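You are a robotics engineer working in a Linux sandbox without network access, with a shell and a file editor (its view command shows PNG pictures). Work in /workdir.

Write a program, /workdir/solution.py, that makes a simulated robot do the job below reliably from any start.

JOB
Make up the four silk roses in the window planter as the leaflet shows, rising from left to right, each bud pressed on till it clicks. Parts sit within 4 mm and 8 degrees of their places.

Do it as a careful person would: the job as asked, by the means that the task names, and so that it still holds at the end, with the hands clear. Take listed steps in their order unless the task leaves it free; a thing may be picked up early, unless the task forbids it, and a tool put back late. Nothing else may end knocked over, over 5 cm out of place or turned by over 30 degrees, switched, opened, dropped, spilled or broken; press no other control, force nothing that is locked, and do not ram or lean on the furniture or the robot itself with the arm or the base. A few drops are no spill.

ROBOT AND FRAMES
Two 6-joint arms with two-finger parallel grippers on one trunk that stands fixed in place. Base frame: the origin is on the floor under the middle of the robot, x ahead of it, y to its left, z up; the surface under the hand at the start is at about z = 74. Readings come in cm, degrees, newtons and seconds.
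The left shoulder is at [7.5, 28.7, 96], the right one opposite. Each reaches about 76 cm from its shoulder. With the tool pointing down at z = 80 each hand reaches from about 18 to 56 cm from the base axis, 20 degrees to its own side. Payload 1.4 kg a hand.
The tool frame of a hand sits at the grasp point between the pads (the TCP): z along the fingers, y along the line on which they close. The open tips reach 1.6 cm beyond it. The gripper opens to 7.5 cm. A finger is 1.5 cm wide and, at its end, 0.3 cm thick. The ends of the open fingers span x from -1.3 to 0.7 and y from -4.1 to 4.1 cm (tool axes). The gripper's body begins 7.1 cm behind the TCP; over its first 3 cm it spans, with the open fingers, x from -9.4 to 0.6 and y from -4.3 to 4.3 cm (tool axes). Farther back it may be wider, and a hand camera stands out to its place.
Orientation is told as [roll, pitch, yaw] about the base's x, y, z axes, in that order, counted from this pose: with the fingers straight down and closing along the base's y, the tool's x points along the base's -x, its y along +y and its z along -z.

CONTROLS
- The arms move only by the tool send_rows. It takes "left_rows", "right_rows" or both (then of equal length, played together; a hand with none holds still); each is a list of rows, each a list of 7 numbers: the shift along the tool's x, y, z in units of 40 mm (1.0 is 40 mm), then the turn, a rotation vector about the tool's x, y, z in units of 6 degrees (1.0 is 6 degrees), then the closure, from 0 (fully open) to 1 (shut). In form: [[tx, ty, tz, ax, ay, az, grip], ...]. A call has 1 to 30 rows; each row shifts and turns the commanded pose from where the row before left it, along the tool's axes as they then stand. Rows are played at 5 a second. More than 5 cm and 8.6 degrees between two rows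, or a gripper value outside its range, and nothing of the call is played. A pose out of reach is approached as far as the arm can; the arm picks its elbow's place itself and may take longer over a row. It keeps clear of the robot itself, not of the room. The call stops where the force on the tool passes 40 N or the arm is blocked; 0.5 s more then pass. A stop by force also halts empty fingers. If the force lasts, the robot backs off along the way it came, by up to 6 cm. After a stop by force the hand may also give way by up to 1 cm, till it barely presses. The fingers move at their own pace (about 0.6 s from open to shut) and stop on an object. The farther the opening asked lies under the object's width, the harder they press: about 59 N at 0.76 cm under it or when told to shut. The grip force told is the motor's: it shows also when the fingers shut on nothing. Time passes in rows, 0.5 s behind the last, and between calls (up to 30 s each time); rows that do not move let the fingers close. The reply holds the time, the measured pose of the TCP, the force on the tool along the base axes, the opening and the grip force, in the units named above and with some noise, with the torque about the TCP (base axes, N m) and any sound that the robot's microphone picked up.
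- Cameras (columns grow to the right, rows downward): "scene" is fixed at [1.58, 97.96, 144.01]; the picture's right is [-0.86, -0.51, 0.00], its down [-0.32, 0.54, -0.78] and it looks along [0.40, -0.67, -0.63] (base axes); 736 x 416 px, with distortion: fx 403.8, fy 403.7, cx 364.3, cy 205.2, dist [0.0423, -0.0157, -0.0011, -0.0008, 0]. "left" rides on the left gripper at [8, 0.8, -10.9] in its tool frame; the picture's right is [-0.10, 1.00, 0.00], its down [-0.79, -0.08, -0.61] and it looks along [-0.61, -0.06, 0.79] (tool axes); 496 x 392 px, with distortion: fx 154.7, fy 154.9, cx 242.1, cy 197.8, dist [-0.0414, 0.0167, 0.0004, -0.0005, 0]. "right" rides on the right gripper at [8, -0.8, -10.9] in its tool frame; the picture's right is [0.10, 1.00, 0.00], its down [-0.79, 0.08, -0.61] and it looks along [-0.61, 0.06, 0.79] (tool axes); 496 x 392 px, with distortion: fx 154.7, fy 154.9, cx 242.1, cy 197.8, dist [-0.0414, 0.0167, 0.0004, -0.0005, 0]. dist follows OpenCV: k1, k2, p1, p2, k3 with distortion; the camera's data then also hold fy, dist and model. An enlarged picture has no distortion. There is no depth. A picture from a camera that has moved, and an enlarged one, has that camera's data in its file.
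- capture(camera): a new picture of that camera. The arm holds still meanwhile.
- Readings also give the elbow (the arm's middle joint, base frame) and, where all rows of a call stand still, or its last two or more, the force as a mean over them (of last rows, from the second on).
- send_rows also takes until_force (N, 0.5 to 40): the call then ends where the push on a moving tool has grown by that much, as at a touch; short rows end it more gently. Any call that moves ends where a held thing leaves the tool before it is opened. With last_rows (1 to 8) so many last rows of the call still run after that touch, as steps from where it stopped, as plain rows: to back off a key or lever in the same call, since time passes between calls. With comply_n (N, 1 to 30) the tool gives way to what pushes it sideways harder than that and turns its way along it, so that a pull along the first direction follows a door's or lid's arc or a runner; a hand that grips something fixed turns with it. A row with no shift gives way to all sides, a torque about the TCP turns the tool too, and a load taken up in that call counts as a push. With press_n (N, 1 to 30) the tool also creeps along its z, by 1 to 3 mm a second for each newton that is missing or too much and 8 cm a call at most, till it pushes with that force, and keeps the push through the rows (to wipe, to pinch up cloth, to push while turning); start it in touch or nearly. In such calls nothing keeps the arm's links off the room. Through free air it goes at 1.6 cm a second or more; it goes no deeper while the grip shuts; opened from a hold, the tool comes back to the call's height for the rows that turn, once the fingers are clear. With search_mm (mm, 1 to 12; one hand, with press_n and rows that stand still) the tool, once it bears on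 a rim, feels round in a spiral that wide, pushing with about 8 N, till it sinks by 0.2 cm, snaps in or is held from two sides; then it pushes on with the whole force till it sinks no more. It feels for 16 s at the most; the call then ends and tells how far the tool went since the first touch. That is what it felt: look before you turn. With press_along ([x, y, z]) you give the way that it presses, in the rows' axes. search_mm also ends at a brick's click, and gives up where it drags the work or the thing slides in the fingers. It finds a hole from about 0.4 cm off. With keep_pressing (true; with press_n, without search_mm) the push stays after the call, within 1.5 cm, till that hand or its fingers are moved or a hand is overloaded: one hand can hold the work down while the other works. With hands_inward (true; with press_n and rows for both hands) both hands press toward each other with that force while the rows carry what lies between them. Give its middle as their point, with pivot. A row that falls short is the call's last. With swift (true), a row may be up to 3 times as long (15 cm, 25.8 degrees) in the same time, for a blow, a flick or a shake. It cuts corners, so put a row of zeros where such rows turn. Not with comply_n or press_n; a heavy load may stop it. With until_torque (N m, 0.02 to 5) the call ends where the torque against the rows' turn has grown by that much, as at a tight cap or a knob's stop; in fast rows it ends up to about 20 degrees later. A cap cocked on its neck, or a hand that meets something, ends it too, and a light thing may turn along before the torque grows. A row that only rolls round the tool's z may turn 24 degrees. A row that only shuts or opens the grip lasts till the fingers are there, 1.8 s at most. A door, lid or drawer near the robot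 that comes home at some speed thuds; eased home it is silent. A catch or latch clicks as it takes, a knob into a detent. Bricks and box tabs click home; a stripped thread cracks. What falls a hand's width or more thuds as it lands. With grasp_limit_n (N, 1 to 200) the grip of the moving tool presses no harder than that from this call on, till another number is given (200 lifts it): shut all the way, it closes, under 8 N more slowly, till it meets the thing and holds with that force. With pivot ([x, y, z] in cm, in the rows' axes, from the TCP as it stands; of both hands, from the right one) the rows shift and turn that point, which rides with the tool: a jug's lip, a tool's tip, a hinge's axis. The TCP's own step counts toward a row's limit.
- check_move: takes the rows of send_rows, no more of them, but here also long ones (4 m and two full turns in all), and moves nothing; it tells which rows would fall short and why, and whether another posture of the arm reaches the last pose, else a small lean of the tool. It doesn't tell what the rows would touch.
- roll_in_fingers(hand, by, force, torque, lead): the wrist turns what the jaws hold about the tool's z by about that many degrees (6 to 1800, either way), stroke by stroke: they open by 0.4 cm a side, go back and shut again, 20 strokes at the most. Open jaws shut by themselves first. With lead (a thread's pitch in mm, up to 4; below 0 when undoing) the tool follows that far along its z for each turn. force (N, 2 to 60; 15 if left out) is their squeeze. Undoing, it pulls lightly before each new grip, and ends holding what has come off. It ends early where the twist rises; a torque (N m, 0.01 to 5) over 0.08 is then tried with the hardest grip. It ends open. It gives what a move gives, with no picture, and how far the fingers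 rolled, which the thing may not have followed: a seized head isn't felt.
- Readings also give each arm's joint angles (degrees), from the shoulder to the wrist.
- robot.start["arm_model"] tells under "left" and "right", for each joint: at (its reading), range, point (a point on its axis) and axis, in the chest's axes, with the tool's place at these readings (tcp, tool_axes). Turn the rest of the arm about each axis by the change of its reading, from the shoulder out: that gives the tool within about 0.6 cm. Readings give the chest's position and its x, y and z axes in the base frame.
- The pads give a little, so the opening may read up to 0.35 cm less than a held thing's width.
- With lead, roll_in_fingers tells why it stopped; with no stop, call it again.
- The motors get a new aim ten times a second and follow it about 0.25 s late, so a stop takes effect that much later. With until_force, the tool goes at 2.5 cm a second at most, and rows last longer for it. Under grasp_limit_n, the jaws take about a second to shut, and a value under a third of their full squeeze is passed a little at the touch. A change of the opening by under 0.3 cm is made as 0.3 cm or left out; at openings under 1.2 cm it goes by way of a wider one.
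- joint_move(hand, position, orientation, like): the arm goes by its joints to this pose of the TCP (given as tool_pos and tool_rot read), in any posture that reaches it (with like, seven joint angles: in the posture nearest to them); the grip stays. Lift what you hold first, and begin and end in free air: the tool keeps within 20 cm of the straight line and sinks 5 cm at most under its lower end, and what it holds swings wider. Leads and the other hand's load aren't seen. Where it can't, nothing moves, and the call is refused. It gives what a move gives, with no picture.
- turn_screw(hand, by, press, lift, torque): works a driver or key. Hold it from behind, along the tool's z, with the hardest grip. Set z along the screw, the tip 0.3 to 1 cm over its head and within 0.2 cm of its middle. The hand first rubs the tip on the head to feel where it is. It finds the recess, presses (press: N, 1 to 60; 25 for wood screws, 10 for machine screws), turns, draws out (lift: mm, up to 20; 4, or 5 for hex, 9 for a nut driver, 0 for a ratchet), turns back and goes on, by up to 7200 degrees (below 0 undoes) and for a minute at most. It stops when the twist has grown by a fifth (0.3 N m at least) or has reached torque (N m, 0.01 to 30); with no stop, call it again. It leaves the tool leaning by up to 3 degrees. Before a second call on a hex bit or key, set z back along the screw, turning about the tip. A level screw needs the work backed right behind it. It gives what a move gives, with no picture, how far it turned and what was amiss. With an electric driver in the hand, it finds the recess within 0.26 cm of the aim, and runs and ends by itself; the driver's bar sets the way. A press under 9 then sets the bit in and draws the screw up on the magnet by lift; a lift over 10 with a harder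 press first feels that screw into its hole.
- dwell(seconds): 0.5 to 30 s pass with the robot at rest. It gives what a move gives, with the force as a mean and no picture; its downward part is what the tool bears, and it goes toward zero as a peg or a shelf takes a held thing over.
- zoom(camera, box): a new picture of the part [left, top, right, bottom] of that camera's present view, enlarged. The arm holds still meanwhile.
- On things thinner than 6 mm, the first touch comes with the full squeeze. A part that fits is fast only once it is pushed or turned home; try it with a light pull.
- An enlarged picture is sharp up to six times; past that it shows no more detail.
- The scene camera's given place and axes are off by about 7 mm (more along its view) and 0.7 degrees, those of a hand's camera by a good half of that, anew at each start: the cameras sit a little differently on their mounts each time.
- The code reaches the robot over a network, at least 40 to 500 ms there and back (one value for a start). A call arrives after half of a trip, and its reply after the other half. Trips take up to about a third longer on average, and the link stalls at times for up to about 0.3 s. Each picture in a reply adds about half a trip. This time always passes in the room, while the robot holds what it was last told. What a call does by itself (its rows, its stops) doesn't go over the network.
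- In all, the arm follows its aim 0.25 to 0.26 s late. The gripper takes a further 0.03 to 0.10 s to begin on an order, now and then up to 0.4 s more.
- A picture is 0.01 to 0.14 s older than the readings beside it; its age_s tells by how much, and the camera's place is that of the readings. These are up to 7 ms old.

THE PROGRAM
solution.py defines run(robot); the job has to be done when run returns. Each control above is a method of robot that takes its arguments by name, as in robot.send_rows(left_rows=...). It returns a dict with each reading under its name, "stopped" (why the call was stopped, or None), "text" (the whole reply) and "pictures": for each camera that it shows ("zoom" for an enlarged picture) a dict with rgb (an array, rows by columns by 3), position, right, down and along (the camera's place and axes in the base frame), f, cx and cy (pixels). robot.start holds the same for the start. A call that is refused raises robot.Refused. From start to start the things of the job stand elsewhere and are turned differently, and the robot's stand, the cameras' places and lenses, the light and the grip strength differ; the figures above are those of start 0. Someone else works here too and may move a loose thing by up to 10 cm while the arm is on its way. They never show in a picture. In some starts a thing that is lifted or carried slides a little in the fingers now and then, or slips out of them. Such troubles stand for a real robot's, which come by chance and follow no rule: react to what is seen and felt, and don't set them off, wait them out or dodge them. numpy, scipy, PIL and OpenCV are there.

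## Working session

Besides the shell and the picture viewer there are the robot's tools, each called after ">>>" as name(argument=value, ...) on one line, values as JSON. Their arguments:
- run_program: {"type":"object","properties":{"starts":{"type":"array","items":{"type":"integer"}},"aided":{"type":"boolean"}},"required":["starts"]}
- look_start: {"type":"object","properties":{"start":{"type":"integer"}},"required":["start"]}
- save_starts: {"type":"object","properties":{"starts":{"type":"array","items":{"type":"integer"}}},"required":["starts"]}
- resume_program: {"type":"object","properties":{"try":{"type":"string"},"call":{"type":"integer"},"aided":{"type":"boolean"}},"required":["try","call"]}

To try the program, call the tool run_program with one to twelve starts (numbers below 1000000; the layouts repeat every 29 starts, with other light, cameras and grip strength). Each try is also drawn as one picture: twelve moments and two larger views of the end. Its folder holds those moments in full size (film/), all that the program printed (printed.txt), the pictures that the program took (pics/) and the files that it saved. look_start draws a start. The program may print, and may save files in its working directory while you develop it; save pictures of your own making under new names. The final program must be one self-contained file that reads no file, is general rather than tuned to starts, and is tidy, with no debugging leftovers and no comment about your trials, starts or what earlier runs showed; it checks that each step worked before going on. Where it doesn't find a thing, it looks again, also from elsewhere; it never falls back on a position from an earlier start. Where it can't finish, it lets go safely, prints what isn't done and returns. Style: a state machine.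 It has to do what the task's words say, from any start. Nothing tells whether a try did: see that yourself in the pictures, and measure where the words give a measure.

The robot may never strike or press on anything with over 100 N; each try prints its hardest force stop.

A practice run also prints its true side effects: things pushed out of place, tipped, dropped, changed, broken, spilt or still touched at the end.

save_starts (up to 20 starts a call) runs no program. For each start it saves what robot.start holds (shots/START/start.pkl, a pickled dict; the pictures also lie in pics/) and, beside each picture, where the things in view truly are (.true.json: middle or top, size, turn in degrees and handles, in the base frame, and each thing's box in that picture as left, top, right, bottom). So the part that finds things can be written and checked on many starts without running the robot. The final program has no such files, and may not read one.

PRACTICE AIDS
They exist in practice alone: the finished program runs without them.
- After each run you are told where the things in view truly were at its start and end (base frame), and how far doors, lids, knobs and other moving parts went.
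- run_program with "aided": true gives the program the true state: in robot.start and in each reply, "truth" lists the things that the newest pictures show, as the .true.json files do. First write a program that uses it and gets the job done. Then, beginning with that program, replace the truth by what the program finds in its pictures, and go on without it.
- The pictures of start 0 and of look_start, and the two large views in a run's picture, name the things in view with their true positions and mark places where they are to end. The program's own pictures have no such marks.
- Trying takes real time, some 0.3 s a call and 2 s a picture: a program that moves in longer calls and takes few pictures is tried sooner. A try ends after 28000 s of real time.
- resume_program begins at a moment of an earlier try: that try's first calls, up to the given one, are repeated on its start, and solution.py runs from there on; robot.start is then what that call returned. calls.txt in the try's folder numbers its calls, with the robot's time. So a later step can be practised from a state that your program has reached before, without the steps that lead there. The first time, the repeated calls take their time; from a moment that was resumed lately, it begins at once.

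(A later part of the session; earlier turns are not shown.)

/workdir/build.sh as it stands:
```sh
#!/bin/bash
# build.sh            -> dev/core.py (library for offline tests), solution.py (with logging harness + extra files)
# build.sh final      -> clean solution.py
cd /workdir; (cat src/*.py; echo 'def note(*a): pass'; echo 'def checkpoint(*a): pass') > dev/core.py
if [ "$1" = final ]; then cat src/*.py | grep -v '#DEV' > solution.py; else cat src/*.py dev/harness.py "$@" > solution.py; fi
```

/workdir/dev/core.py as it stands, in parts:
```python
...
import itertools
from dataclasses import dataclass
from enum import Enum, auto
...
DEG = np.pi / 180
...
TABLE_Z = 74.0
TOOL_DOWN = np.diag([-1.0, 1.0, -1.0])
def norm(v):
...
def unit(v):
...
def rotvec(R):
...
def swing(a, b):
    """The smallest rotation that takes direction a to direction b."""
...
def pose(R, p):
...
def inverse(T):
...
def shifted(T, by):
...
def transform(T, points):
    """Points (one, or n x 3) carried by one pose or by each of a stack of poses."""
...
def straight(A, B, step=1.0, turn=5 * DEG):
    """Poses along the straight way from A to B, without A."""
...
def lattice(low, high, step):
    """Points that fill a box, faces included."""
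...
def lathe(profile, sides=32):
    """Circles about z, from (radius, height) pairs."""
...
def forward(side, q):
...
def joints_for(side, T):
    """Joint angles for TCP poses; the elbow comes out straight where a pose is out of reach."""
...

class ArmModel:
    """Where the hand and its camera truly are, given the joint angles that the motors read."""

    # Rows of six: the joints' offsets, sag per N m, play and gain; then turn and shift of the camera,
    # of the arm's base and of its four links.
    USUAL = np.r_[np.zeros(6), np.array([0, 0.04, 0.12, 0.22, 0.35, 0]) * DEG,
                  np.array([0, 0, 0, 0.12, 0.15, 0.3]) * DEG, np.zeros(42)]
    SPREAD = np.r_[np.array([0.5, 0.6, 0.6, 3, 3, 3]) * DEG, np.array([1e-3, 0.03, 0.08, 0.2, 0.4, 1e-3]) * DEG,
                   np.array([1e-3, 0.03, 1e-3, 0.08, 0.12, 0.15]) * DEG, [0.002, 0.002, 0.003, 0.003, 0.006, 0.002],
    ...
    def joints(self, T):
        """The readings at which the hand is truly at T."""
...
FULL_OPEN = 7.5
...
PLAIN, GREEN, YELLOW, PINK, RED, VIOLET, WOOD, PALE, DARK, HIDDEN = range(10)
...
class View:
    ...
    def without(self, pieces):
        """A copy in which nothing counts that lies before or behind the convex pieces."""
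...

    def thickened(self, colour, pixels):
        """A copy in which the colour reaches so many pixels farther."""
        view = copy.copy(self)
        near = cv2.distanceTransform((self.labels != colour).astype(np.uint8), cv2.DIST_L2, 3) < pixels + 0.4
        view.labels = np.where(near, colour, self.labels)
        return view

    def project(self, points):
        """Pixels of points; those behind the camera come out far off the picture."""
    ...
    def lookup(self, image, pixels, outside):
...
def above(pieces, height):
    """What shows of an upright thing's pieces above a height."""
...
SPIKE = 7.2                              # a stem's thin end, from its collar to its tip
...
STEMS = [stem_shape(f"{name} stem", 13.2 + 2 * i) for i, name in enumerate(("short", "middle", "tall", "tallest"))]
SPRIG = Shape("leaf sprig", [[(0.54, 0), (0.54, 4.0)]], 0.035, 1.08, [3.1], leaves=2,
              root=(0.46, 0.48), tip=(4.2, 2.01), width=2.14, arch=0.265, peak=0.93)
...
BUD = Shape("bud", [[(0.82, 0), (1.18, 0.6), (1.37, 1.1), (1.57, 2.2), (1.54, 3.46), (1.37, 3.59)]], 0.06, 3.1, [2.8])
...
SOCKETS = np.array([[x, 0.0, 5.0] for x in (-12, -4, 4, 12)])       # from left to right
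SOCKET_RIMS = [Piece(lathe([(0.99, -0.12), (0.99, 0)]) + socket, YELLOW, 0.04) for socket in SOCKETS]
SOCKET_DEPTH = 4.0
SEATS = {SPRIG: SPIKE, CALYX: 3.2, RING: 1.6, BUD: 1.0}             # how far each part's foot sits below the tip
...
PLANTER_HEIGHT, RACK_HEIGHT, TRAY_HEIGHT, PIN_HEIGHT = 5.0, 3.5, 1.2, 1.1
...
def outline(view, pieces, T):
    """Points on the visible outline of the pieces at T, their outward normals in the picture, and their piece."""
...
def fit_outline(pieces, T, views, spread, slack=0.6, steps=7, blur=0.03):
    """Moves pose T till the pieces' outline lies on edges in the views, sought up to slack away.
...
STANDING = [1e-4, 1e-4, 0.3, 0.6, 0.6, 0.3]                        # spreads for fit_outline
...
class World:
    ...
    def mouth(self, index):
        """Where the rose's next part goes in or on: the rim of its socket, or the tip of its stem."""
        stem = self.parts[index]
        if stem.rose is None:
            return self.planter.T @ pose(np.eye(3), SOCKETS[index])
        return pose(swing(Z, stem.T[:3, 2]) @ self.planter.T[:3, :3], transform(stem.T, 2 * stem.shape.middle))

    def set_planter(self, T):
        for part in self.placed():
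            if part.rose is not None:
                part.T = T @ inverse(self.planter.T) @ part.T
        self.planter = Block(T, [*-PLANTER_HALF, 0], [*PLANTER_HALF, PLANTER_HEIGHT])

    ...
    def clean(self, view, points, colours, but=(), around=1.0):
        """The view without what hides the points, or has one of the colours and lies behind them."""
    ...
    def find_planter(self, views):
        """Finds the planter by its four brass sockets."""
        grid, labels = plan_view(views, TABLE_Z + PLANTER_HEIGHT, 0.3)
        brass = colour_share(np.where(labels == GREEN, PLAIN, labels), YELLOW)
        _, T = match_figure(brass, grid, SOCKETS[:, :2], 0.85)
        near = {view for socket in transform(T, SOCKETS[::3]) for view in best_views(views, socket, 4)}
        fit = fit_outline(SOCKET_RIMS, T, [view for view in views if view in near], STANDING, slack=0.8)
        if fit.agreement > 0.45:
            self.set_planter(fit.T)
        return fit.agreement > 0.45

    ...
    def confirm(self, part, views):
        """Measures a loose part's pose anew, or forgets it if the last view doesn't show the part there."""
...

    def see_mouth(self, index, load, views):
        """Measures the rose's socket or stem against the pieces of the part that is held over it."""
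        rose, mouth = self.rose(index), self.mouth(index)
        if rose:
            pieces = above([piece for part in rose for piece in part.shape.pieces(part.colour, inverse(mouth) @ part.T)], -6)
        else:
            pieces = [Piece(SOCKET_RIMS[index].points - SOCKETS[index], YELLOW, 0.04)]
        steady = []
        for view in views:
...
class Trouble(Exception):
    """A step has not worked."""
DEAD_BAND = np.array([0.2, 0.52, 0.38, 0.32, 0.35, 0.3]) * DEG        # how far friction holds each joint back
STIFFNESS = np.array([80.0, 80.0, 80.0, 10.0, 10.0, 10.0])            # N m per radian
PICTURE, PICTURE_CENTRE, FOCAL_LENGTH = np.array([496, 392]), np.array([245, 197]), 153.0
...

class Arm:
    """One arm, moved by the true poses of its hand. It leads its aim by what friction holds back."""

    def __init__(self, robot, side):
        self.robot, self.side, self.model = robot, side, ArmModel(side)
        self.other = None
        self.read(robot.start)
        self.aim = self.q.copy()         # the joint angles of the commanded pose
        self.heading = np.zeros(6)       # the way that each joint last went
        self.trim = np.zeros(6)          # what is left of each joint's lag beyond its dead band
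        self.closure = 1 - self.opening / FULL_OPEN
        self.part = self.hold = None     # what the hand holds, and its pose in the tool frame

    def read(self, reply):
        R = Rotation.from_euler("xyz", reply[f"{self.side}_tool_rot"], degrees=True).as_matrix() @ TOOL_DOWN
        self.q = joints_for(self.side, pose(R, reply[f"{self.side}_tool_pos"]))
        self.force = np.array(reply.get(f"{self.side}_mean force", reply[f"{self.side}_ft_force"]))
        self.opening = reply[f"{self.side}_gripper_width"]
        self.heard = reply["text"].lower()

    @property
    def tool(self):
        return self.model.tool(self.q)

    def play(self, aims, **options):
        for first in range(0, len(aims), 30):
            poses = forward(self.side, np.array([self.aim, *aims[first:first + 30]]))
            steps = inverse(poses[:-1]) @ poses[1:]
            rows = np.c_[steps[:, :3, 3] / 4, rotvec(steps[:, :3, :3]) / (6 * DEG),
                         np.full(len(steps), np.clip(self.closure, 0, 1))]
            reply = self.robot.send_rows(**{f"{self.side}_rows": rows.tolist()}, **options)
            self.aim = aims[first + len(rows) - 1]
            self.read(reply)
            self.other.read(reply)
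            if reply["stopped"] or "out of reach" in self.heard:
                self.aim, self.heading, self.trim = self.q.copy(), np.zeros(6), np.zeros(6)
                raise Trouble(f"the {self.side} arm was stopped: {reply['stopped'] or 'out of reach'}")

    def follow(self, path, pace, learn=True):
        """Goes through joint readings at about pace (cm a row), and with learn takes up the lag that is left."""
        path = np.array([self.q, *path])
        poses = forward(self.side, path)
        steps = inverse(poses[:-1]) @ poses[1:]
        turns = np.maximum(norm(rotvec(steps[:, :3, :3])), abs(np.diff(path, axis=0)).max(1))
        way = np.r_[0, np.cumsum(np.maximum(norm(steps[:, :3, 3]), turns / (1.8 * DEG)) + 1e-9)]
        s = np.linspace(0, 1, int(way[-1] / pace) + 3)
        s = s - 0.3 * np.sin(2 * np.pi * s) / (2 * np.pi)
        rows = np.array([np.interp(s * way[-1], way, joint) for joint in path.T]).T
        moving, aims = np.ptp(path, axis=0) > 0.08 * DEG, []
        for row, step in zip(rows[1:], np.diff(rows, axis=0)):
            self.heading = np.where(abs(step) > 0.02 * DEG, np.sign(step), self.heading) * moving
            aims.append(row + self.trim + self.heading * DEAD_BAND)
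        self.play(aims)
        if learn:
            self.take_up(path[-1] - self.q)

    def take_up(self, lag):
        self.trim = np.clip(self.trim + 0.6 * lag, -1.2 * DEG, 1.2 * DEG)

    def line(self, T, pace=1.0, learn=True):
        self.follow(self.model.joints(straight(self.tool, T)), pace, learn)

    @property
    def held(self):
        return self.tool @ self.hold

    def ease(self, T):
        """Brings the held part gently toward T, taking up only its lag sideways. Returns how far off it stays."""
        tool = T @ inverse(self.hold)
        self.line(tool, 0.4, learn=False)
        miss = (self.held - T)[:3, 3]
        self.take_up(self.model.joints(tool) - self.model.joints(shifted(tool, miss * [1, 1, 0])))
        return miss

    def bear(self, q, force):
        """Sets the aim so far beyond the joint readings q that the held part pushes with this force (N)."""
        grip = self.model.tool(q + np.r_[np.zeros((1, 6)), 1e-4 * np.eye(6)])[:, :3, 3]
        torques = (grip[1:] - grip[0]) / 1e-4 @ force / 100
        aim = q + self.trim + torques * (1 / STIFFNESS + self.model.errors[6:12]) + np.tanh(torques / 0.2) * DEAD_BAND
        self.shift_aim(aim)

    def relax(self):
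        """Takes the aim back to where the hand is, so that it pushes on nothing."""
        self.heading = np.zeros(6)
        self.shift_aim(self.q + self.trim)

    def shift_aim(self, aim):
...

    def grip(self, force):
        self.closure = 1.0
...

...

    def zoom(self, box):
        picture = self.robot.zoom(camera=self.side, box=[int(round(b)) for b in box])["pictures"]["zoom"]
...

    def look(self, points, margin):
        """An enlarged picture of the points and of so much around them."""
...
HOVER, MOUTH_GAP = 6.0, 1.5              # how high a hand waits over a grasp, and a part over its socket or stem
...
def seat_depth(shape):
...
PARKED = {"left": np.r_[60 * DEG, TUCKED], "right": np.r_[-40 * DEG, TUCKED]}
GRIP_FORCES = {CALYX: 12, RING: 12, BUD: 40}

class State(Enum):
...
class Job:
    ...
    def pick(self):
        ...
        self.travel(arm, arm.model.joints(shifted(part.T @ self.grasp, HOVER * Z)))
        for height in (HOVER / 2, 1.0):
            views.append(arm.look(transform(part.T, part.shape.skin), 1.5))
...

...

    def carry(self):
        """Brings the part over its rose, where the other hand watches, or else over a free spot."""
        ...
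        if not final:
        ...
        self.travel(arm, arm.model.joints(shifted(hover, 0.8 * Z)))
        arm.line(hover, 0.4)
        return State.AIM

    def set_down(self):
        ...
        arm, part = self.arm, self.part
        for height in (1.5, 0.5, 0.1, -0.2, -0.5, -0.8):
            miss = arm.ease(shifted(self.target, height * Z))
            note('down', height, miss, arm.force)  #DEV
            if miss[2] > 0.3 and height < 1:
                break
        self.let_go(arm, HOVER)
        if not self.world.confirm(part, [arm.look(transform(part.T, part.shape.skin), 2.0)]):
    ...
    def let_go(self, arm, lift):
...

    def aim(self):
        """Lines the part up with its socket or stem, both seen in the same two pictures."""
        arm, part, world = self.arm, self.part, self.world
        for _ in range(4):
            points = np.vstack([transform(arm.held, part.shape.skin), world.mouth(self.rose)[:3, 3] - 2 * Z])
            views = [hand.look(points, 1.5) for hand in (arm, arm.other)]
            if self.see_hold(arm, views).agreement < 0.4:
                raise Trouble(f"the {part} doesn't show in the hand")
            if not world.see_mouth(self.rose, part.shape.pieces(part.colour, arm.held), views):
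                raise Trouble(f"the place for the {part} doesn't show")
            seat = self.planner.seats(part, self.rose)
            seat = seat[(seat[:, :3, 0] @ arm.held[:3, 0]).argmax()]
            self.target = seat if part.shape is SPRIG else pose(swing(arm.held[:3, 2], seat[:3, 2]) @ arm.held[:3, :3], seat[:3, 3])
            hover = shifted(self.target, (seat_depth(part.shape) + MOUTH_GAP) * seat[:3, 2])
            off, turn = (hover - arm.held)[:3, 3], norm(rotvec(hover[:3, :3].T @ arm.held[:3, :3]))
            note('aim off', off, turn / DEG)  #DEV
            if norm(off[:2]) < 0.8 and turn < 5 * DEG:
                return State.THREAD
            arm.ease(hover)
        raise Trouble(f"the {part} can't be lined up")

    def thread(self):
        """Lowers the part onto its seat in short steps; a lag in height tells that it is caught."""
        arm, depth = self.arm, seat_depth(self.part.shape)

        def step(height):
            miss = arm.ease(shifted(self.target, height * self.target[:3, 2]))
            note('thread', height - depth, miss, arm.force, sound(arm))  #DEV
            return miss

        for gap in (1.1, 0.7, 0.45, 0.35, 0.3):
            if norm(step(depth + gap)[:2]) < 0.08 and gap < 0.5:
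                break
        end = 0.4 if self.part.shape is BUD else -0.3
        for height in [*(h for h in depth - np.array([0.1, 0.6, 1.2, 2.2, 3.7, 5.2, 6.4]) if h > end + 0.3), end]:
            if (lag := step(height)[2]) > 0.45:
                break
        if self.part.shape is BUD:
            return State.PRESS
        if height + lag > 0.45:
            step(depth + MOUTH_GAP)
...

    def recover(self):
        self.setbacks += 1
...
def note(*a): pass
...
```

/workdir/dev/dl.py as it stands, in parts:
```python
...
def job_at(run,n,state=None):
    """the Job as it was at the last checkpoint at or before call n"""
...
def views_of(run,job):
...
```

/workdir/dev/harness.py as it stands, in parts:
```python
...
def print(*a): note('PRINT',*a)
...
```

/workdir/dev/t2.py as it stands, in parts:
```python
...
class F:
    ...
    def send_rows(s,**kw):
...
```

View /workdir/pics/m.png

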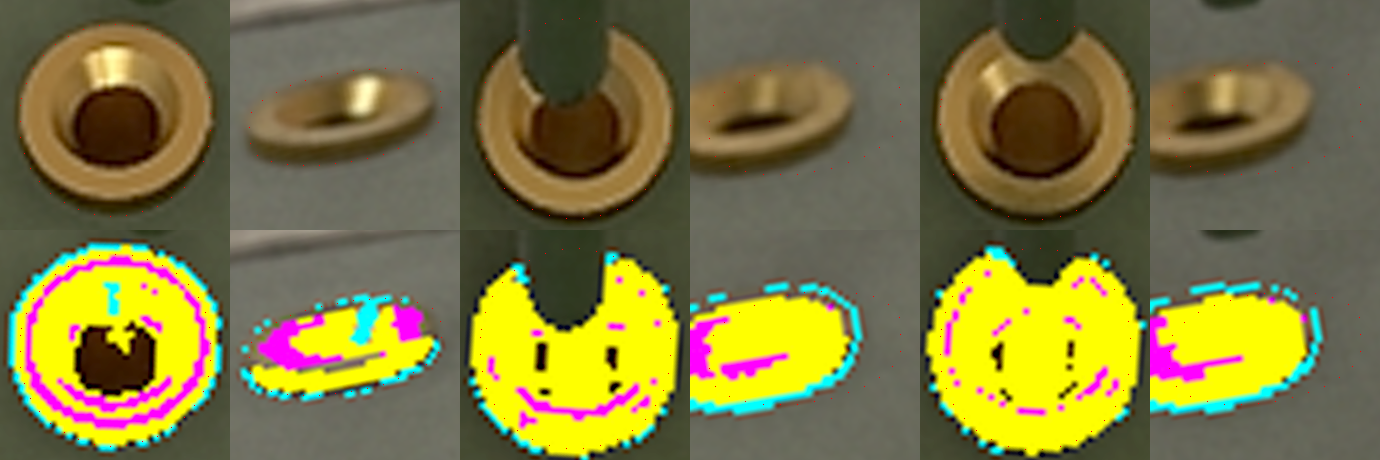

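```bash
cd /workdir; python - <<'E'
p='src/25_shapes.py';s=open(p).read()
s=s.replace("lathe([(0.99, -0.12), (0.99, 0)]) + socket, YELLOW, 0.04)","lathe([(0.9, -0.14), (0.9, 0)]) + socket, YELLOW, 0.04)").replace("SOCKET_DEPTH = 4.0","SOCKET_DEPTH = 3.6")
s=s.rstrip()+'''


def locate(pieces, T, view, turns=(1e-4, 1e-4, 1e-4), reach=1.6):
    """Fits the pieces to one view, after trying all shifts up to reach across the line of sight."""
    points, normals, owners = outline(view, pieces, T)
    if len(points) > 5:
        points, normals, owners = (values[::len(values) // 150 + 1] for values in (points, normals, owners))
        colours, roughness = np.array([(piece.colour, piece.roughness) for piece in pieces])[owners].T
        shifts = lattice([-reach, -reach, 0], [reach, reach, 0], 0.1) @ swing(Z, points.mean(0) - view.eye).T
        pixels = view.project(points + shifts[:, None])
        band = normals * ((0.1 + roughness) * view.f / view.depth(points))[:, None]
        inner, outer = (view.lookup(view.labels, pixels + side * band, HIDDEN) for side in (-1, 1))
        scores = ((inner == colours) & (outer != colours) & (outer != HIDDEN)).mean(1)
        T = shifted(T, shifts[(scores - 0.08 * (norm(shifts) / reach) ** 2).argmax()])
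    return fit_outline(pieces, T, [view], [*turns, 0.15, 0.15, 0.15], slack=0.4)


def offset_between(pieces, views, others, other_views):
    """How much farther than thought the other pieces lie from the first, or None if that can't be seen.

    Both are found in each picture, so that an error in its camera's place drops out.
    """
    directions, offsets = [], []
    middle = np.concatenate([piece.points for piece in others]).mean(0)
    for view, other_view in zip(views, other_views):
        fits = locate(pieces, np.eye(4), view), locate(others, np.eye(4), other_view)
        note(' pair', *fits, fits[0].T[:3, 3], fits[1].T[:3, 3], 'sight', middle - view.eye)  #DEV
        if any(fit.agreement < 0.4 for fit in fits):
            return None
        level = unit(np.cross(middle - view.eye, Z))
        for direction in (level, 0.35 * np.cross(level, unit(middle - view.eye))):
            directions.append(direction)
            offsets.append(direction @ (fits[1].T - fits[0].T)[:3, 3])
    offset = np.linalg.lstsq(directions, offsets, rcond=None)[0]
    note(' offset', offset, 'res', norm(directions @ offset - offsets))  #DEV
    return offset if norm(directions @ offset - offsets) < 0.15 else None


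'''
open(p,'w').write(s)

p='src/20_view.py';s=open(p).read()
s=s.replace('''    def thickened(self''','''    def with_brass(self):
        """A copy in which all shades of brass count as yellow."""
        view = copy.copy(self)
        view.labels = np.where(self.labels == WOOD, YELLOW, self.labels)
        return view

    def thickened(self''')
open(p,'w').write(s)

p='src/50_world.py';s=open(p).read()
s=s.replace("[view for view in views if view in near], STANDING","[view.with_brass() for view in views if view in near], STANDING")
a=s.index('    def see_mouth')
s=s[:a]+'''    def rose_offset(self, index, part, T, views):
        """How far the rose is from its place on the map, if the part is at T; None if the views don't tell."""
        rose, pieces = [own for own in self.rose(index) if own is not part], part.shape.pieces(part.colour, T)
        base = [piece for own in rose for piece in own.shape.pieces(own.colour, own.T)]
        mouth = self.mouth(index)[:3, 3]
        part_views = [self.clean(view, transform(T, part.shape.marrow), [part.colour], [part]) for view in views]
        if rose:
            base = above(base, mouth[2] - SPIKE - 0.7)
            views = [self.clean(view, np.array([mouth, mouth - SPIKE * Z]), [own.colour for own in rose], [part, *rose])
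                     for view in views]
        else:
            base = [replace(SOCKET_RIMS[index], points=transform(self.planter.T, SOCKET_RIMS[index].points))]
            views = [self.clean(view, mouth[None], [], [part]).with_brass() for view in views]
        return offset_between(pieces, part_views, base,
                              [view.without([piece.points for piece in above(pieces, TABLE_Z + PLANTER_HEIGHT)])
                               for view in views])


'''
a=s.index('        stem = self.parts[index]');b=s.index('    def set_planter')
s=s[:a]+'''        height = STEMS[index].height - SOCKET_DEPTH if self.rose(index) else 0
        return self.planter.T @ pose(np.eye(3), SOCKETS[index] + height * Z)

'''+s[b:]
open(p,'w').write(s)
s=open('src/00_head.py').read().replace("import dataclass","import dataclass, replace");open('src/00_head.py','w').write(s)

p='src/60_arm.py';s=open(p).read()
a=s.index('class Arm');b=s.index('    def zoom')
s=s[:a]+'''class Arm:
    """One arm, moved by the true poses of its hand. It leads its aim by what friction holds back."""

    def __init__(self, robot, side):
        self.robot, self.side, self.model = robot, side, ArmModel(side)
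        self.other = None
        self.read(robot.start)
        self.goal = self.aim = self.q    # the joint readings that are wanted, and those that are commanded
        self.trim = np.zeros(6)          # how far the aim has to be from the goal, friction aside
        self.closure = 1 - self.opening / FULL_OPEN
        self.part = self.hold = None     # what the hand holds, and its pose in the tool frame

    def read(self, reply):
        R = Rotation.from_euler("xyz", reply[f"{self.side}_tool_rot"], degrees=True).as_matrix() @ TOOL_DOWN
        self.q = joints_for(self.side, pose(R, reply[f"{self.side}_tool_pos"]))
        self.force = np.array(reply.get(f"{self.side}_mean force", reply[f"{self.side}_ft_force"]))
        self.opening = reply[f"{self.side}_gripper_width"]
        self.heard = reply["text"].lower()

    @property
    def tool(self):
        return self.model.tool(self.q)

    @property
    def held(self):
        return self.tool @ self.hold

    def play(self, aims, **options):
        for first in range(0, len(aims), 30):
            poses = forward(self.side, np.array([self.aim, *aims[first:first + 30]]))
            steps = inverse(poses[:-1]) @ poses[1:]
            rows = np.c_[steps[:, :3, 3] / 4, rotvec(steps[:, :3, :3]) / (6 * DEG),
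                         np.full(len(steps), np.clip(self.closure, 0, 1))]
            reply = self.robot.send_rows(**{f"{self.side}_rows": rows.tolist()}, **options)
            self.aim = aims[first + len(rows) - 1]
            self.read(reply)
            self.other.read(reply)
            if reply["stopped"] or "out of reach" in self.heard:
                self.goal, self.aim, self.trim = self.q, self.q, np.zeros(6)
                raise Trouble(f"the {self.side} arm was stopped: {reply['stopped'] or 'out of reach'}")

    def follow(self, path, pace, settle=False):
        """Goes through joint readings at about pace (cm a row); with settle it ends in a fading tremble."""
        path = np.array([self.goal, *path])
        poses = forward(self.side, path)
        steps = inverse(poses[:-1]) @ poses[1:]
        turns = np.maximum(norm(rotvec(steps[:, :3, :3])), abs(np.diff(path, axis=0)).max(1))
        way = np.r_[0, np.cumsum(np.maximum(norm(steps[:, :3, 3]), turns / (1.8 * DEG)) + 1e-9)]
        s = np.linspace(0, 1, int(way[-1] / pace) + 2)
        s = s - 0.3 * np.sin(2 * np.pi * s) / (2 * np.pi)
        rows = np.array([np.interp(s * way[-1], way, joint) for joint in path.T]).T
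        leads = np.clip(np.diff(rows, axis=0) / (0.06 * DEG), -1, 1)
        aims = [*rows[1:] + leads * DEAD_BAND, *(path[-1] + TREMBLE if settle else ())]
        self.goal = path[-1]
        self.play(aims + self.trim)

    def line(self, T, pace=1.0, settle=False):
        self.follow(self.model.joints(straight(self.model.tool(self.goal), T)), pace, settle)

    def poise(self, T, tolerance):
        """Brings the hand to T through free air. Trembling frees the joints of friction; what is left is trimmed."""
        for _ in range(3):
            self.line(T, settle=True)
            tip = self.hold[:3, 3] if self.part else np.zeros(3)
            note('poise', transform(self.tool - T, tip))  #DEV
            if norm(transform(self.tool - T, tip)) < tolerance:
                break
            self.trim = np.clip(self.trim + 0.8 * (self.goal - self.q), -2 * DEG, 2 * DEG)

    def lower(self, T, settle=False):
        """Brings the held part gently toward T and returns how far above it the part stays."""
        self.line(T @ inverse(self.hold), 0.3, settle)
        return (self.held - T)[2, 3]

    def bear(self, force):
        """Sets the aim so far beyond the goal that the hand, held up there, pushes with this force (N)."""
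        tips = transform(self.model.tool(self.goal + np.r_[np.zeros((1, 6)), 1e-4 * np.eye(6)]), self.hold[:3, 3])
        torques = (tips[1:] - tips[0]) / 1e-4 @ force / 100
        give = torques * (1 / STIFFNESS + self.model.errors[6:12]) + np.tanh(torques / 0.2) * DEAD_BAND
        self.shift_aim(self.goal + self.trim + give)

    def relax(self):
        """Takes the aim back to where the hand is, so that it pushes on nothing."""
        self.goal = self.q
        self.shift_aim(self.goal + self.trim)

    def shift_aim(self, aim):
        self.play(np.linspace(self.aim, aim, int(abs(aim - self.aim).max() / DEG) + 2)[1:])

    def grip(self, force):
        self.closure = 1.0
        self.play([self.goal + self.trim] * 2, grasp_limit_n=force)

    def open(self, width):
        self.closure = 1 - width / FULL_OPEN
        self.play([self.aim] * 2)

'''+s[b:]
s=s.replace("STIFFNESS = np","TREMBLE = np.outer([0, 2.4, -2.2, 2.0, -1.8, 1.6, -1.4, 1.2, -1.0, 0.8, -0.6, 0], DEAD_BAND * [1, 1, -1, 1, 1, 1])\nSTIFFNESS = np")
s=s.replace("self.play([self.goal + self.trim] * 2, grasp","self.play([self.aim] * 2, grasp")
open(p,'w').write(s)

p='src/80_job.py';s=open(p).read()
a=s.index('        for height in (HOVER / 2, 1.0):');b=s.index('    def carry')
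s=s[:a]+'''        for height in (HOVER / 2 + 0.5, 0):
            views.append(arm.look(transform(part.T, part.shape.skin), 1.5))
            if not self.world.confirm(part, views):
                raise Trouble(f"the {part} is no longer where it was")
            if height:
                arm.poise(shifted(part.T @ self.grasp, height * Z), 0.15)
        arm.line(part.T @ self.grasp, 0.5)
        note('at grasp', (inverse(part.T @ self.grasp) @ arm.tool)[:3, 3])  #DEV
        arm.grip(GRIP_FORCES.get(part.shape, 25))
        note('gripped', arm.opening, (inverse(part.T @ self.grasp) @ arm.tool)[:3, 3])  #DEV
        arm.part, arm.hold, part.T = part, inverse(arm.tool) @ part.T, None
        arm.line(shifted(arm.tool, HOVER * Z))
        self.see_hold(arm, [arm.look(transform(arm.held, part.shape.skin), 1.5)])
        return State.CARRY

    def see_hold(self, arm, views):
        """Measures how the part sits in the fingers, from the hand's own view and any others."""
        part, pieces, T = arm.part, arm.part.shape.pieces(arm.part.colour, arm.hold), arm.tool
        middle = transform(arm.hold, part.shape.middle)
        views = [self.world.clean(view, transform(arm.held, part.shape.marrow), [part.colour]) for view in views]
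        for view in views:
            fit = locate(pieces, T, view, HOLD_SPREAD[:3])
            note(' see', fit, transform(fit.T - T, middle))  #DEV
            if fit.agreement < 0.4:
                raise Trouble(f"the {part} doesn't show in the hand")
            if view is views[0]:
                T = shifted(T, transform(fit.T - T, middle))
            else:
                view.eye = view.eye - transform(fit.T - T, middle)
        fit = fit_outline(pieces, T, views, HOLD_SPREAD, slack=0.5)
        note('hold', fit, rotvec((inverse(arm.tool) @ fit.T)[:3, :3]) / DEG, 'at', transform(inverse(arm.tool) @ fit.T @ arm.hold, part.shape.grip_heights[0] * Z))  #DEV
        arm.hold = inverse(arm.tool) @ fit.T @ arm.hold

'''+s[b:]
s=s.replace("GRIP_FORCES = {","HOLD_SPREAD = [0.06, 0.1, 0.06, 0.15, 0.15, 0.15]\nGRIP_FORCES = {")
s=s.replace("        arm.line(hover, 0.4)\n","        arm.poise(hover, 0.2)\n")
s=s.replace('''        for height in (1.5, 0.5, 0.1, -0.2, -0.5, -0.8):
            miss = arm.ease(shifted(self.target, height * Z))
            note('down', height, miss, arm.force)  #DEV
            if miss[2] > 0.3 and height < 1:
                break
''','''        for height in (0.0, -0.4, -0.7, -1.0):
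            lag = arm.lower(shifted(self.target, height * Z))
            note('down', height, lag, arm.force)  #DEV
            if lag > 0.45:
                break
''')
a=s.index('    def aim(self)');b=s.index('    def recover')
s=s[:a]+'''    def aim(self):
        """Lines the part up with its socket or stem, both seen in the same two pictures."""
        arm, part, world = self.arm, self.part, self.world
        for _ in range(4):
            points = np.vstack([transform(arm.held, part.shape.skin), world.mouth(self.rose)[:3, 3] - 3 * Z])
            views = [hand.look(points, 1.5) for hand in (arm, arm.other)]
            self.see_hold(arm, views)
            offset = world.rose_offset(self.rose, part, arm.held, views)
            if offset is None:
                raise Trouble(f"the place for the {part} doesn't show")
            seats, R = shifted(self.planner.seats(part, self.rose), offset), arm.held[:3, :3]
            self.target = seats[(seats[:, :3, 0] @ R[:, 0]).argmax()]
            if part.shape is not SPRIG:
                self.target[:3, :3] = swing(R[:, 2], Z) @ R
            hover = shifted(self.target, (seat_depth(part.shape) + MOUTH_GAP) * Z)
            shift, turn = norm((hover - arm.held)[:3, 3]), norm(rotvec(hover[:3, :3].T @ R))
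            note('aim off', (hover - arm.held)[:3, 3], turn / DEG)  #DEV
            arm.poise(hover @ inverse(arm.hold), 0.09)
            if shift < 0.8 and turn < 5 * DEG:
                return State.THREAD
        raise Trouble(f"the {part} can't be lined up")

    def thread(self):
        """Lowers the part onto its seat in steps. Where it lags it is caught, and a tremble may free it."""
        arm, depth = self.arm, seat_depth(self.part.shape)
        for height in [*(h for h in depth - np.array([0.7, 1.3, 2.2, 3.7, 5.2, 6.4]) if h > 0.2), -0.3]:
            goal = shifted(self.target, height * Z)
            lag = arm.lower(goal)
            note('thread', height - depth, (arm.held - goal)[:3, 3], arm.force)  #DEV
            if lag > 0.45 and height > 0:
                lag = arm.lower(goal, settle=True)
                note(' tremble', (arm.held - goal)[:3, 3], arm.force)  #DEV
            if lag > 0.45:
                break
        if self.part.shape is BUD and height + lag < depth - 0.2:
            return State.PRESS
        if height + lag > 0.45:
            arm.poise(shifted(self.target, (depth + MOUTH_GAP) * Z) @ inverse(arm.hold), 0.3)
            raise Trouble(f"the {self.part} is caught {height + lag:.1f} cm above its seat")
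        return State.RELEASE

    def press(self):
        """Presses the bud down, harder and harder, till it clicks."""
        arm = self.arm
        arm.goal = arm.q
        for force in range(6, 33, 3):
            arm.bear(-force * Z)
            note('press', force, (arm.held - self.target)[:3, 3], arm.force, arm.opening)  #DEV
            if "click" in arm.heard:
                break
        arm.bear(0 * Z)
        return State.RELEASE

    def release(self):
        """Lets go, and checks that the part sits where it should."""
        arm, part = self.arm, self.part
        self.let_go(arm, seat_depth(part.shape) + MOUTH_GAP)
        part.T = pose(self.target[:3, :3], self.planner.seats(part, self.rose)[0, :3, 3])
        points = np.vstack([transform(part.T, part.shape.skin), part.T[:3, 3] - 3 * Z])
        offset = self.world.rose_offset(self.rose, part, part.T, [hand.look(points, 1.5) for hand in (arm, arm.other)])
        note('sits', offset)  #DEV
        part.rose = self.rose
        self.setbacks = 0
        return State.CHOOSE

'''+s[b:]
open(p,'w').write(s)
E
echo 'STOP=lambda job,done: len(job.world.rose(0))>=5 and len(job.world.rose(3))>=5
Job.open_steps=lambda self:[(p.shape,p.colour,i%4) for i,p in enumerate(self.world.parts) if len(self.world.rose(i%4))<=i//4 and i%4 in (0,3)]' > /tmp/x.py; ./build.sh /tmp/x.py; cd dev; cat > /tmp/a.py <<'E'
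import sys;sys.path.insert(0,'/workdir/dev')
from dl import *
import core
core.note=lambda *a:print(*[f'<{x.agreement:.2f} {x.sought.sum():.1f}>' if isinstance(x,Fit) else x for x in a])
j=job_at('010_start4',100);V=views_of('010_start4',j)
for n,ns in ((98,(99,100)),(131,(132,133)),(131,(135,136)),(131,(145,146))):
    j=job_at('010_start4',n);a=j.arm;vs=[V[k] for k in ns];a.q=vs[0].q
    j.see_hold(a,vs);o=j.world.rose_offset(j.rose,j.part,a.held,vs)
E
python /tmp/a.py
```

```text
 see <0.93 12.3> [-0.07  0.01 -0.06]
 see <0.95 19.3> [-0.31  0.09  0.23]
hold <0.94 31.9> [-0.02  0.9   0.16] at [-0.17 -0.01  0.74]
 pair <0.91 12.5> <0.87 4.7> [-0.02 -0.01  0.  ] [-0.11  0.22  0.02] sight [ 12.45   5.87 -15.8 ]
 pair <0.92 19.7> <0.79 3.8> [-0.31  0.06  0.16] [-0.25  0.06  0.11] sight [ 0.22 27.58 -8.62]
 offset [ 0.06  0.3  -0.16] res 0.006457825421827178
 see <0.87 11.1> [-0.03  0.07 -0.04]
 see <0.93 21.4> [-0.25  0.34  0.05]
hold <0.92 32.4> [-0.09  1.31  0.04] at [-0.27  0.    0.54]
 pair <0.86 11.0> <0.86 3.8> [ 0.  0. -0.] [ 0.13 -0.15  0.05] sight [ 12.41  -2.53 -20.26]
 pair <0.93 21.4> <0.85 4.0> [-0.25  0.33  0.05] [-0.15  0.14 -0.06] sight [18.03 15.05 -8.71]
 offset [ 0.17 -0.15 -0.1 ] res 0.0238651927915256
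 see <0.89 12.3> [-0.02  0.07 -0.05]
 see <0.93 22.5> [-0.22  0.33  0.06]
hold <0.92 34.2> [0.02 1.42 0.34] at [-0.28  0.01  0.55]
 pair <0.89 12.3> <0.90 4.9> [ 0.01 -0.   -0.  ] [ 0.12 -0.14  0.03] sight [ 11.78  -2.33 -19.75]
 pair <0.92 21.9> <0.86 3.9> [-0.23  0.32  0.03] [-0.15  0.13 -0.06] sight [18.03 15.03 -8.71]
 offset [ 0.14 -0.14 -0.09] res 0.01849324743313393
 see <0.89 11.2> [-0.03  0.07 -0.04]
 see <0.94 21.0> [-0.2   0.28 -0.04]
hold <0.93 32.0> [0.03 1.4  0.33] at [-0.28  0.    0.55]
 pair <0.89 11.2> <0.89 3.9> [ 0.01 -0.   -0.01] [ 0.21 -0.08  0.1 ] sight [ 11.93  -2.47 -19.43]
 pair <0.93 20.8> <0.85 3.9> [-0.2   0.28 -0.03] [-0.14  0.13 -0.07] sight [18.05 14.98 -8.69]
 offset [ 0.18 -0.07 -0.03] res 0.039187441463270994
```

>>> run_program(starts=[4,8,10])

```text
start 4: the program ran to its end; ended at 876 s after 343 calls; force stops 0; side effects: posy bud0 is still touched; picture: runs/012_start4/film.png
truly, at the start (base frame, cm): window planter middle [52.6, 20.3, 76.5], turned 89.0 degrees; short rose stem middle [46.1, 53.0, 81.4], turned -92.0 degrees; leaf sprig middle [25.9, 57.6, 76.0], turned 147.0 degrees; rose calyx middle [23.9, 3.7, 74.8], turned 118.0 degrees; yellow petal ring middle [59.1, -7.6, 75.2], turned 43.0 degrees; middle rose stem middle [46.4, 62.0, 82.4], turned -92.0 degrees; leaf sprig middle [59.3, 58.8, 76.0], turned 178.0 degrees; rose calyx middle [23.3, 45.8, 74.8], turned 165.0 degrees; pink petal ring middle [42.6, -21.8, 75.2], turned -29.0 degrees; tall rose stem middle [45.9, 48.5, 83.4], turned -92.0 degrees; leaf sprig middle [43.6, 23.8, 76.0], turned -23.0 degrees; rose calyx middle [24.2, 19.2, 74.8], turned 155.0 degrees; red petal ring middle [55.2, -22.1, 75.2], turned -57.0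 degrees; tallest rose stem middle [46.3, 57.5, 84.4], turned -92.0 degrees; leaf sprig middle [39.0, 67.3, 76.0], turned -11.0 degrees; rose calyx middle [35.6, 24.2, 76.0], turned 101.0 degrees
truly, at the end (base frame, cm): window planter middle [52.6, 20.3, 76.5], turned 89.0 degrees; short rose stem middle [52.9, 32.3, 82.0], turned -67.0 degrees; leaf sprig middle [26.9, 51.0, 76.0], turned 139.0 degrees; rose calyx middle [52.3, 8.2, 92.0], turned -143.0 degrees; yellow petal ring middle [53.0, 32.3, 88.0], turned 105.0 degrees; middle rose stem middle [46.4, 61.9, 82.4], turned -92.0 degrees; leaf sprig middle [59.3, 58.8, 76.0], turned 178.0 degrees; rose calyx middle [23.3, 45.8, 74.8], turned 165.0 degrees; pink petal ring middle [42.6, -21.8, 75.2], turned -29.0 degrees; tall rose stem middle [45.9, 48.4, 83.4], turned -92.0 degrees; leaf sprig middle [52.4, 8.3, 89.2], turned -42.0 degrees; rose calyx middle [24.2, 19.2, 74.8], turned 155.0 degrees; red petal ring middle [55.2, -22.1, 75.2], turned -57.0 degrees; tallest rose stem middle [52.4, 8.3, 85.0], turned -161.0 degrees; leaf sprig middle [53.0, 32.3, 83.2], turned -46.0 degrees; rose calyx middle [52.8, 32.4, 86.0], turned 162.0 degrees

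start 8: the program ran to its end; ended at 757 s after 374 calls; force stops 0; side effects: none; picture: runs/012_start8/film.png
truly, at the start (base frame, cm): window planter middle [41.0, 25.0, 76.5], turned -90.0 degrees; short rose stem middle [48.3, 53.6, 81.4], turned -98.0 degrees; leaf sprig middle [50.5, 71.5, 76.0], turned -13.0 degrees; rose calyx middle [23.1, 49.0, 74.8], turned -78.0 degrees; yellow petal ring middle [58.3, 3.2, 75.2], turned 52.0 degrees; middle rose stem middle [49.6, 62.5, 82.4], turned -98.0 degrees; leaf sprig middle [38.8, 60.2, 76.0], turned -5.0 degrees; rose calyx middle [20.9, 37.9, 76.0], turned -73.0 degrees; pink petal ring middle [43.1, 0.9, 75.2], turned -110.0 degrees; tall rose stem middle [47.7, 49.1, 83.4], turned -98.0 degrees; leaf sprig middle [33.6, 39.3, 76.0], turned -2.0 degrees; rose calyx middle [33.7, 16.9, 74.8], turned 82.0 degrees; red petal ring middle [32.1, -26.9, 75.2], turned -132.0 degrees; tallest rose stem middle [49.0, 58.0, 84.4], turned -98.0 degrees; leaf sprig middle [56.4, 52.1, 76.0], turned 9.0 degrees; rose calyx middle [49.9, 28.3, 74.8], turned -135.0 degrees
truly, at the end (base frame, cm): window planter middle [41.0, 25.0, 76.5], turned -90.0 degrees; short rose stem middle [41.0, 37.0, 82.0], turned -66.0 degrees; leaf sprig middle [50.5, 71.5, 76.0], turned -13.0 degrees; rose calyx middle [23.1, 49.0, 74.8], turned -78.0 degrees; yellow petal ring middle [41.0, 37.1, 88.0], turned 62.0 degrees; middle rose stem middle [49.6, 62.5, 82.4], turned -98.0 degrees; leaf sprig middle [41.0, 37.0, 83.2], turned -40.0 degrees; rose calyx middle [20.9, 37.9, 76.0], turned -73.0 degrees; pink petal ring middle [43.1, 0.9, 75.2], turned -110.0 degrees; tall rose stem middle [47.7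, 49.1, 83.4], turned -98.0 degrees; leaf sprig middle [33.6, 39.3, 76.0], turned -2.0 degrees; rose calyx middle [41.0, 13.1, 92.0], turned 52.0 degrees; red petal ring middle [32.1, -26.9, 75.2], turned -132.0 degrees; tallest rose stem middle [41.0, 13.0, 85.0], turned -165.0 degrees; leaf sprig middle [40.9, 13.0, 89.2], turned -38.0 degrees; rose calyx middle [41.0, 36.9, 86.0], turned -109.0 degrees

start 10: the program ran to its end; ended at 473 s after 238 calls; force stops 0; side effects: none; picture: runs/012_start10/film.png
truly, at the start (base frame, cm): window planter middle [54.4, 11.2, 76.5], turned -81.0 degrees; short rose stem middle [52.7, 36.8, 81.4], turned -75.0 degrees; leaf sprig middle [34.8, 29.0, 76.0], turned 108.0 degrees; rose calyx middle [31.3, 18.7, 74.8], turned -42.0 degrees; yellow petal ring middle [58.5, -11.4, 75.2], turned -33.0 degrees; middle rose stem middle [50.3, 45.5, 82.4], turned -75.0 degrees; leaf sprig middle [64.4, 43.4, 76.0], turned 119.0 degrees; rose calyx middle [34.9, 34.8, 74.8], turned -176.0 degrees; pink petal ring middle [30.6, -12.3, 75.2], turned 64.0 degrees; tall rose stem middle [53.8, 32.5, 83.4], turned -75.0 degrees; leaf sprig middle [39.4, 40.5, 77.2], turned 2.0 degrees; rose calyx middle [33.3, -22.2, 74.8], turned -101.0 degrees; red petal ring middle [52.2, -20.3, 75.2], turned -82.0 degrees; tallest rose stem middle [51.5, 41.1, 84.4], turned -75.0 degrees; leaf sprig middle [51.0, 57.4, 76.0], turned -44.0 degrees; rose calyx middle [43.4, 22.4, 74.8], turned -54.0 degrees
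truly, at the end (base frame, cm): window planter middle [54.4, 11.2, 76.5], turned -81.0 degrees; short rose stem middle [52.6, 23.1, 82.0], turned -119.0 degrees; leaf sprig middle [56.2, -0.7, 89.2], turned 147.0 degrees; rose calyx middle [31.3, 18.7, 74.8], turned -42.0 degrees; yellow petal ring middle [58.5, -11.4, 75.2], turned -33.0 degrees; middle rose stem middle [50.3, 45.5, 82.4], turned -75.0 degrees; leaf sprig middle [64.4, 43.4, 76.0], turned 119.0 degrees; rose calyx middle [34.9, 34.8, 74.8], turned -176.0 degrees; pink petal ring middle [30.6, -12.3, 75.2], turned 64.0 degrees; tall rose stem middle [53.8, 32.4, 83.4], turned -75.0 degrees; leaf sprig middle [39.4, 40.5, 77.2], turned 2.0 degrees; rose calyx middle [33.3, -22.2, 74.8], turned -101.0 degrees; red petal ring middle [52.2, -20.3, 75.2], turned -82.0 degrees; tallest rose stem middle [56.2, -0.7, 85.0], turned -121.0 degrees; leaf sprig middle [52.7, 23.1, 83.2], turned -32.0 degrees; rose calyx middle [42.2, 26.2, 74.8], turned -48.0 degrees
```

```bash
cd /workdir; for s in 4 8 10; do echo "## $s"; grep -E "PRINT|STOP|CRASH|END|SOUND|Error" runs/012_start$s/log.txt; done
```

```text
## 4
PRINT pick: the leaf sprig is no longer where it was
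PRINT thread: the yellow bud is caught 1.2 cm above its seat
PRINT aim: the place for the yellow bud doesn't show
PRINT aim: the place for the yellow bud doesn't show
END done 18 t 872.90 cpu 41.48
## 8
SOUND heard: snap
SOUND heard: snap
END done 20 t 756.40 cpu 45.63
## 10
PRINT thread: the short stem is caught 3.2 cm above its seat
PRINT thread: the tallest stem is caught 3.0 cm above its seat
PRINT pick: the calyx doesn't show in the hand
PRINT aim: the calyx doesn't show in the hand
PRINT aim: the calyx doesn't show in the hand
END done 14 t 472.00 cpu 37.00
```

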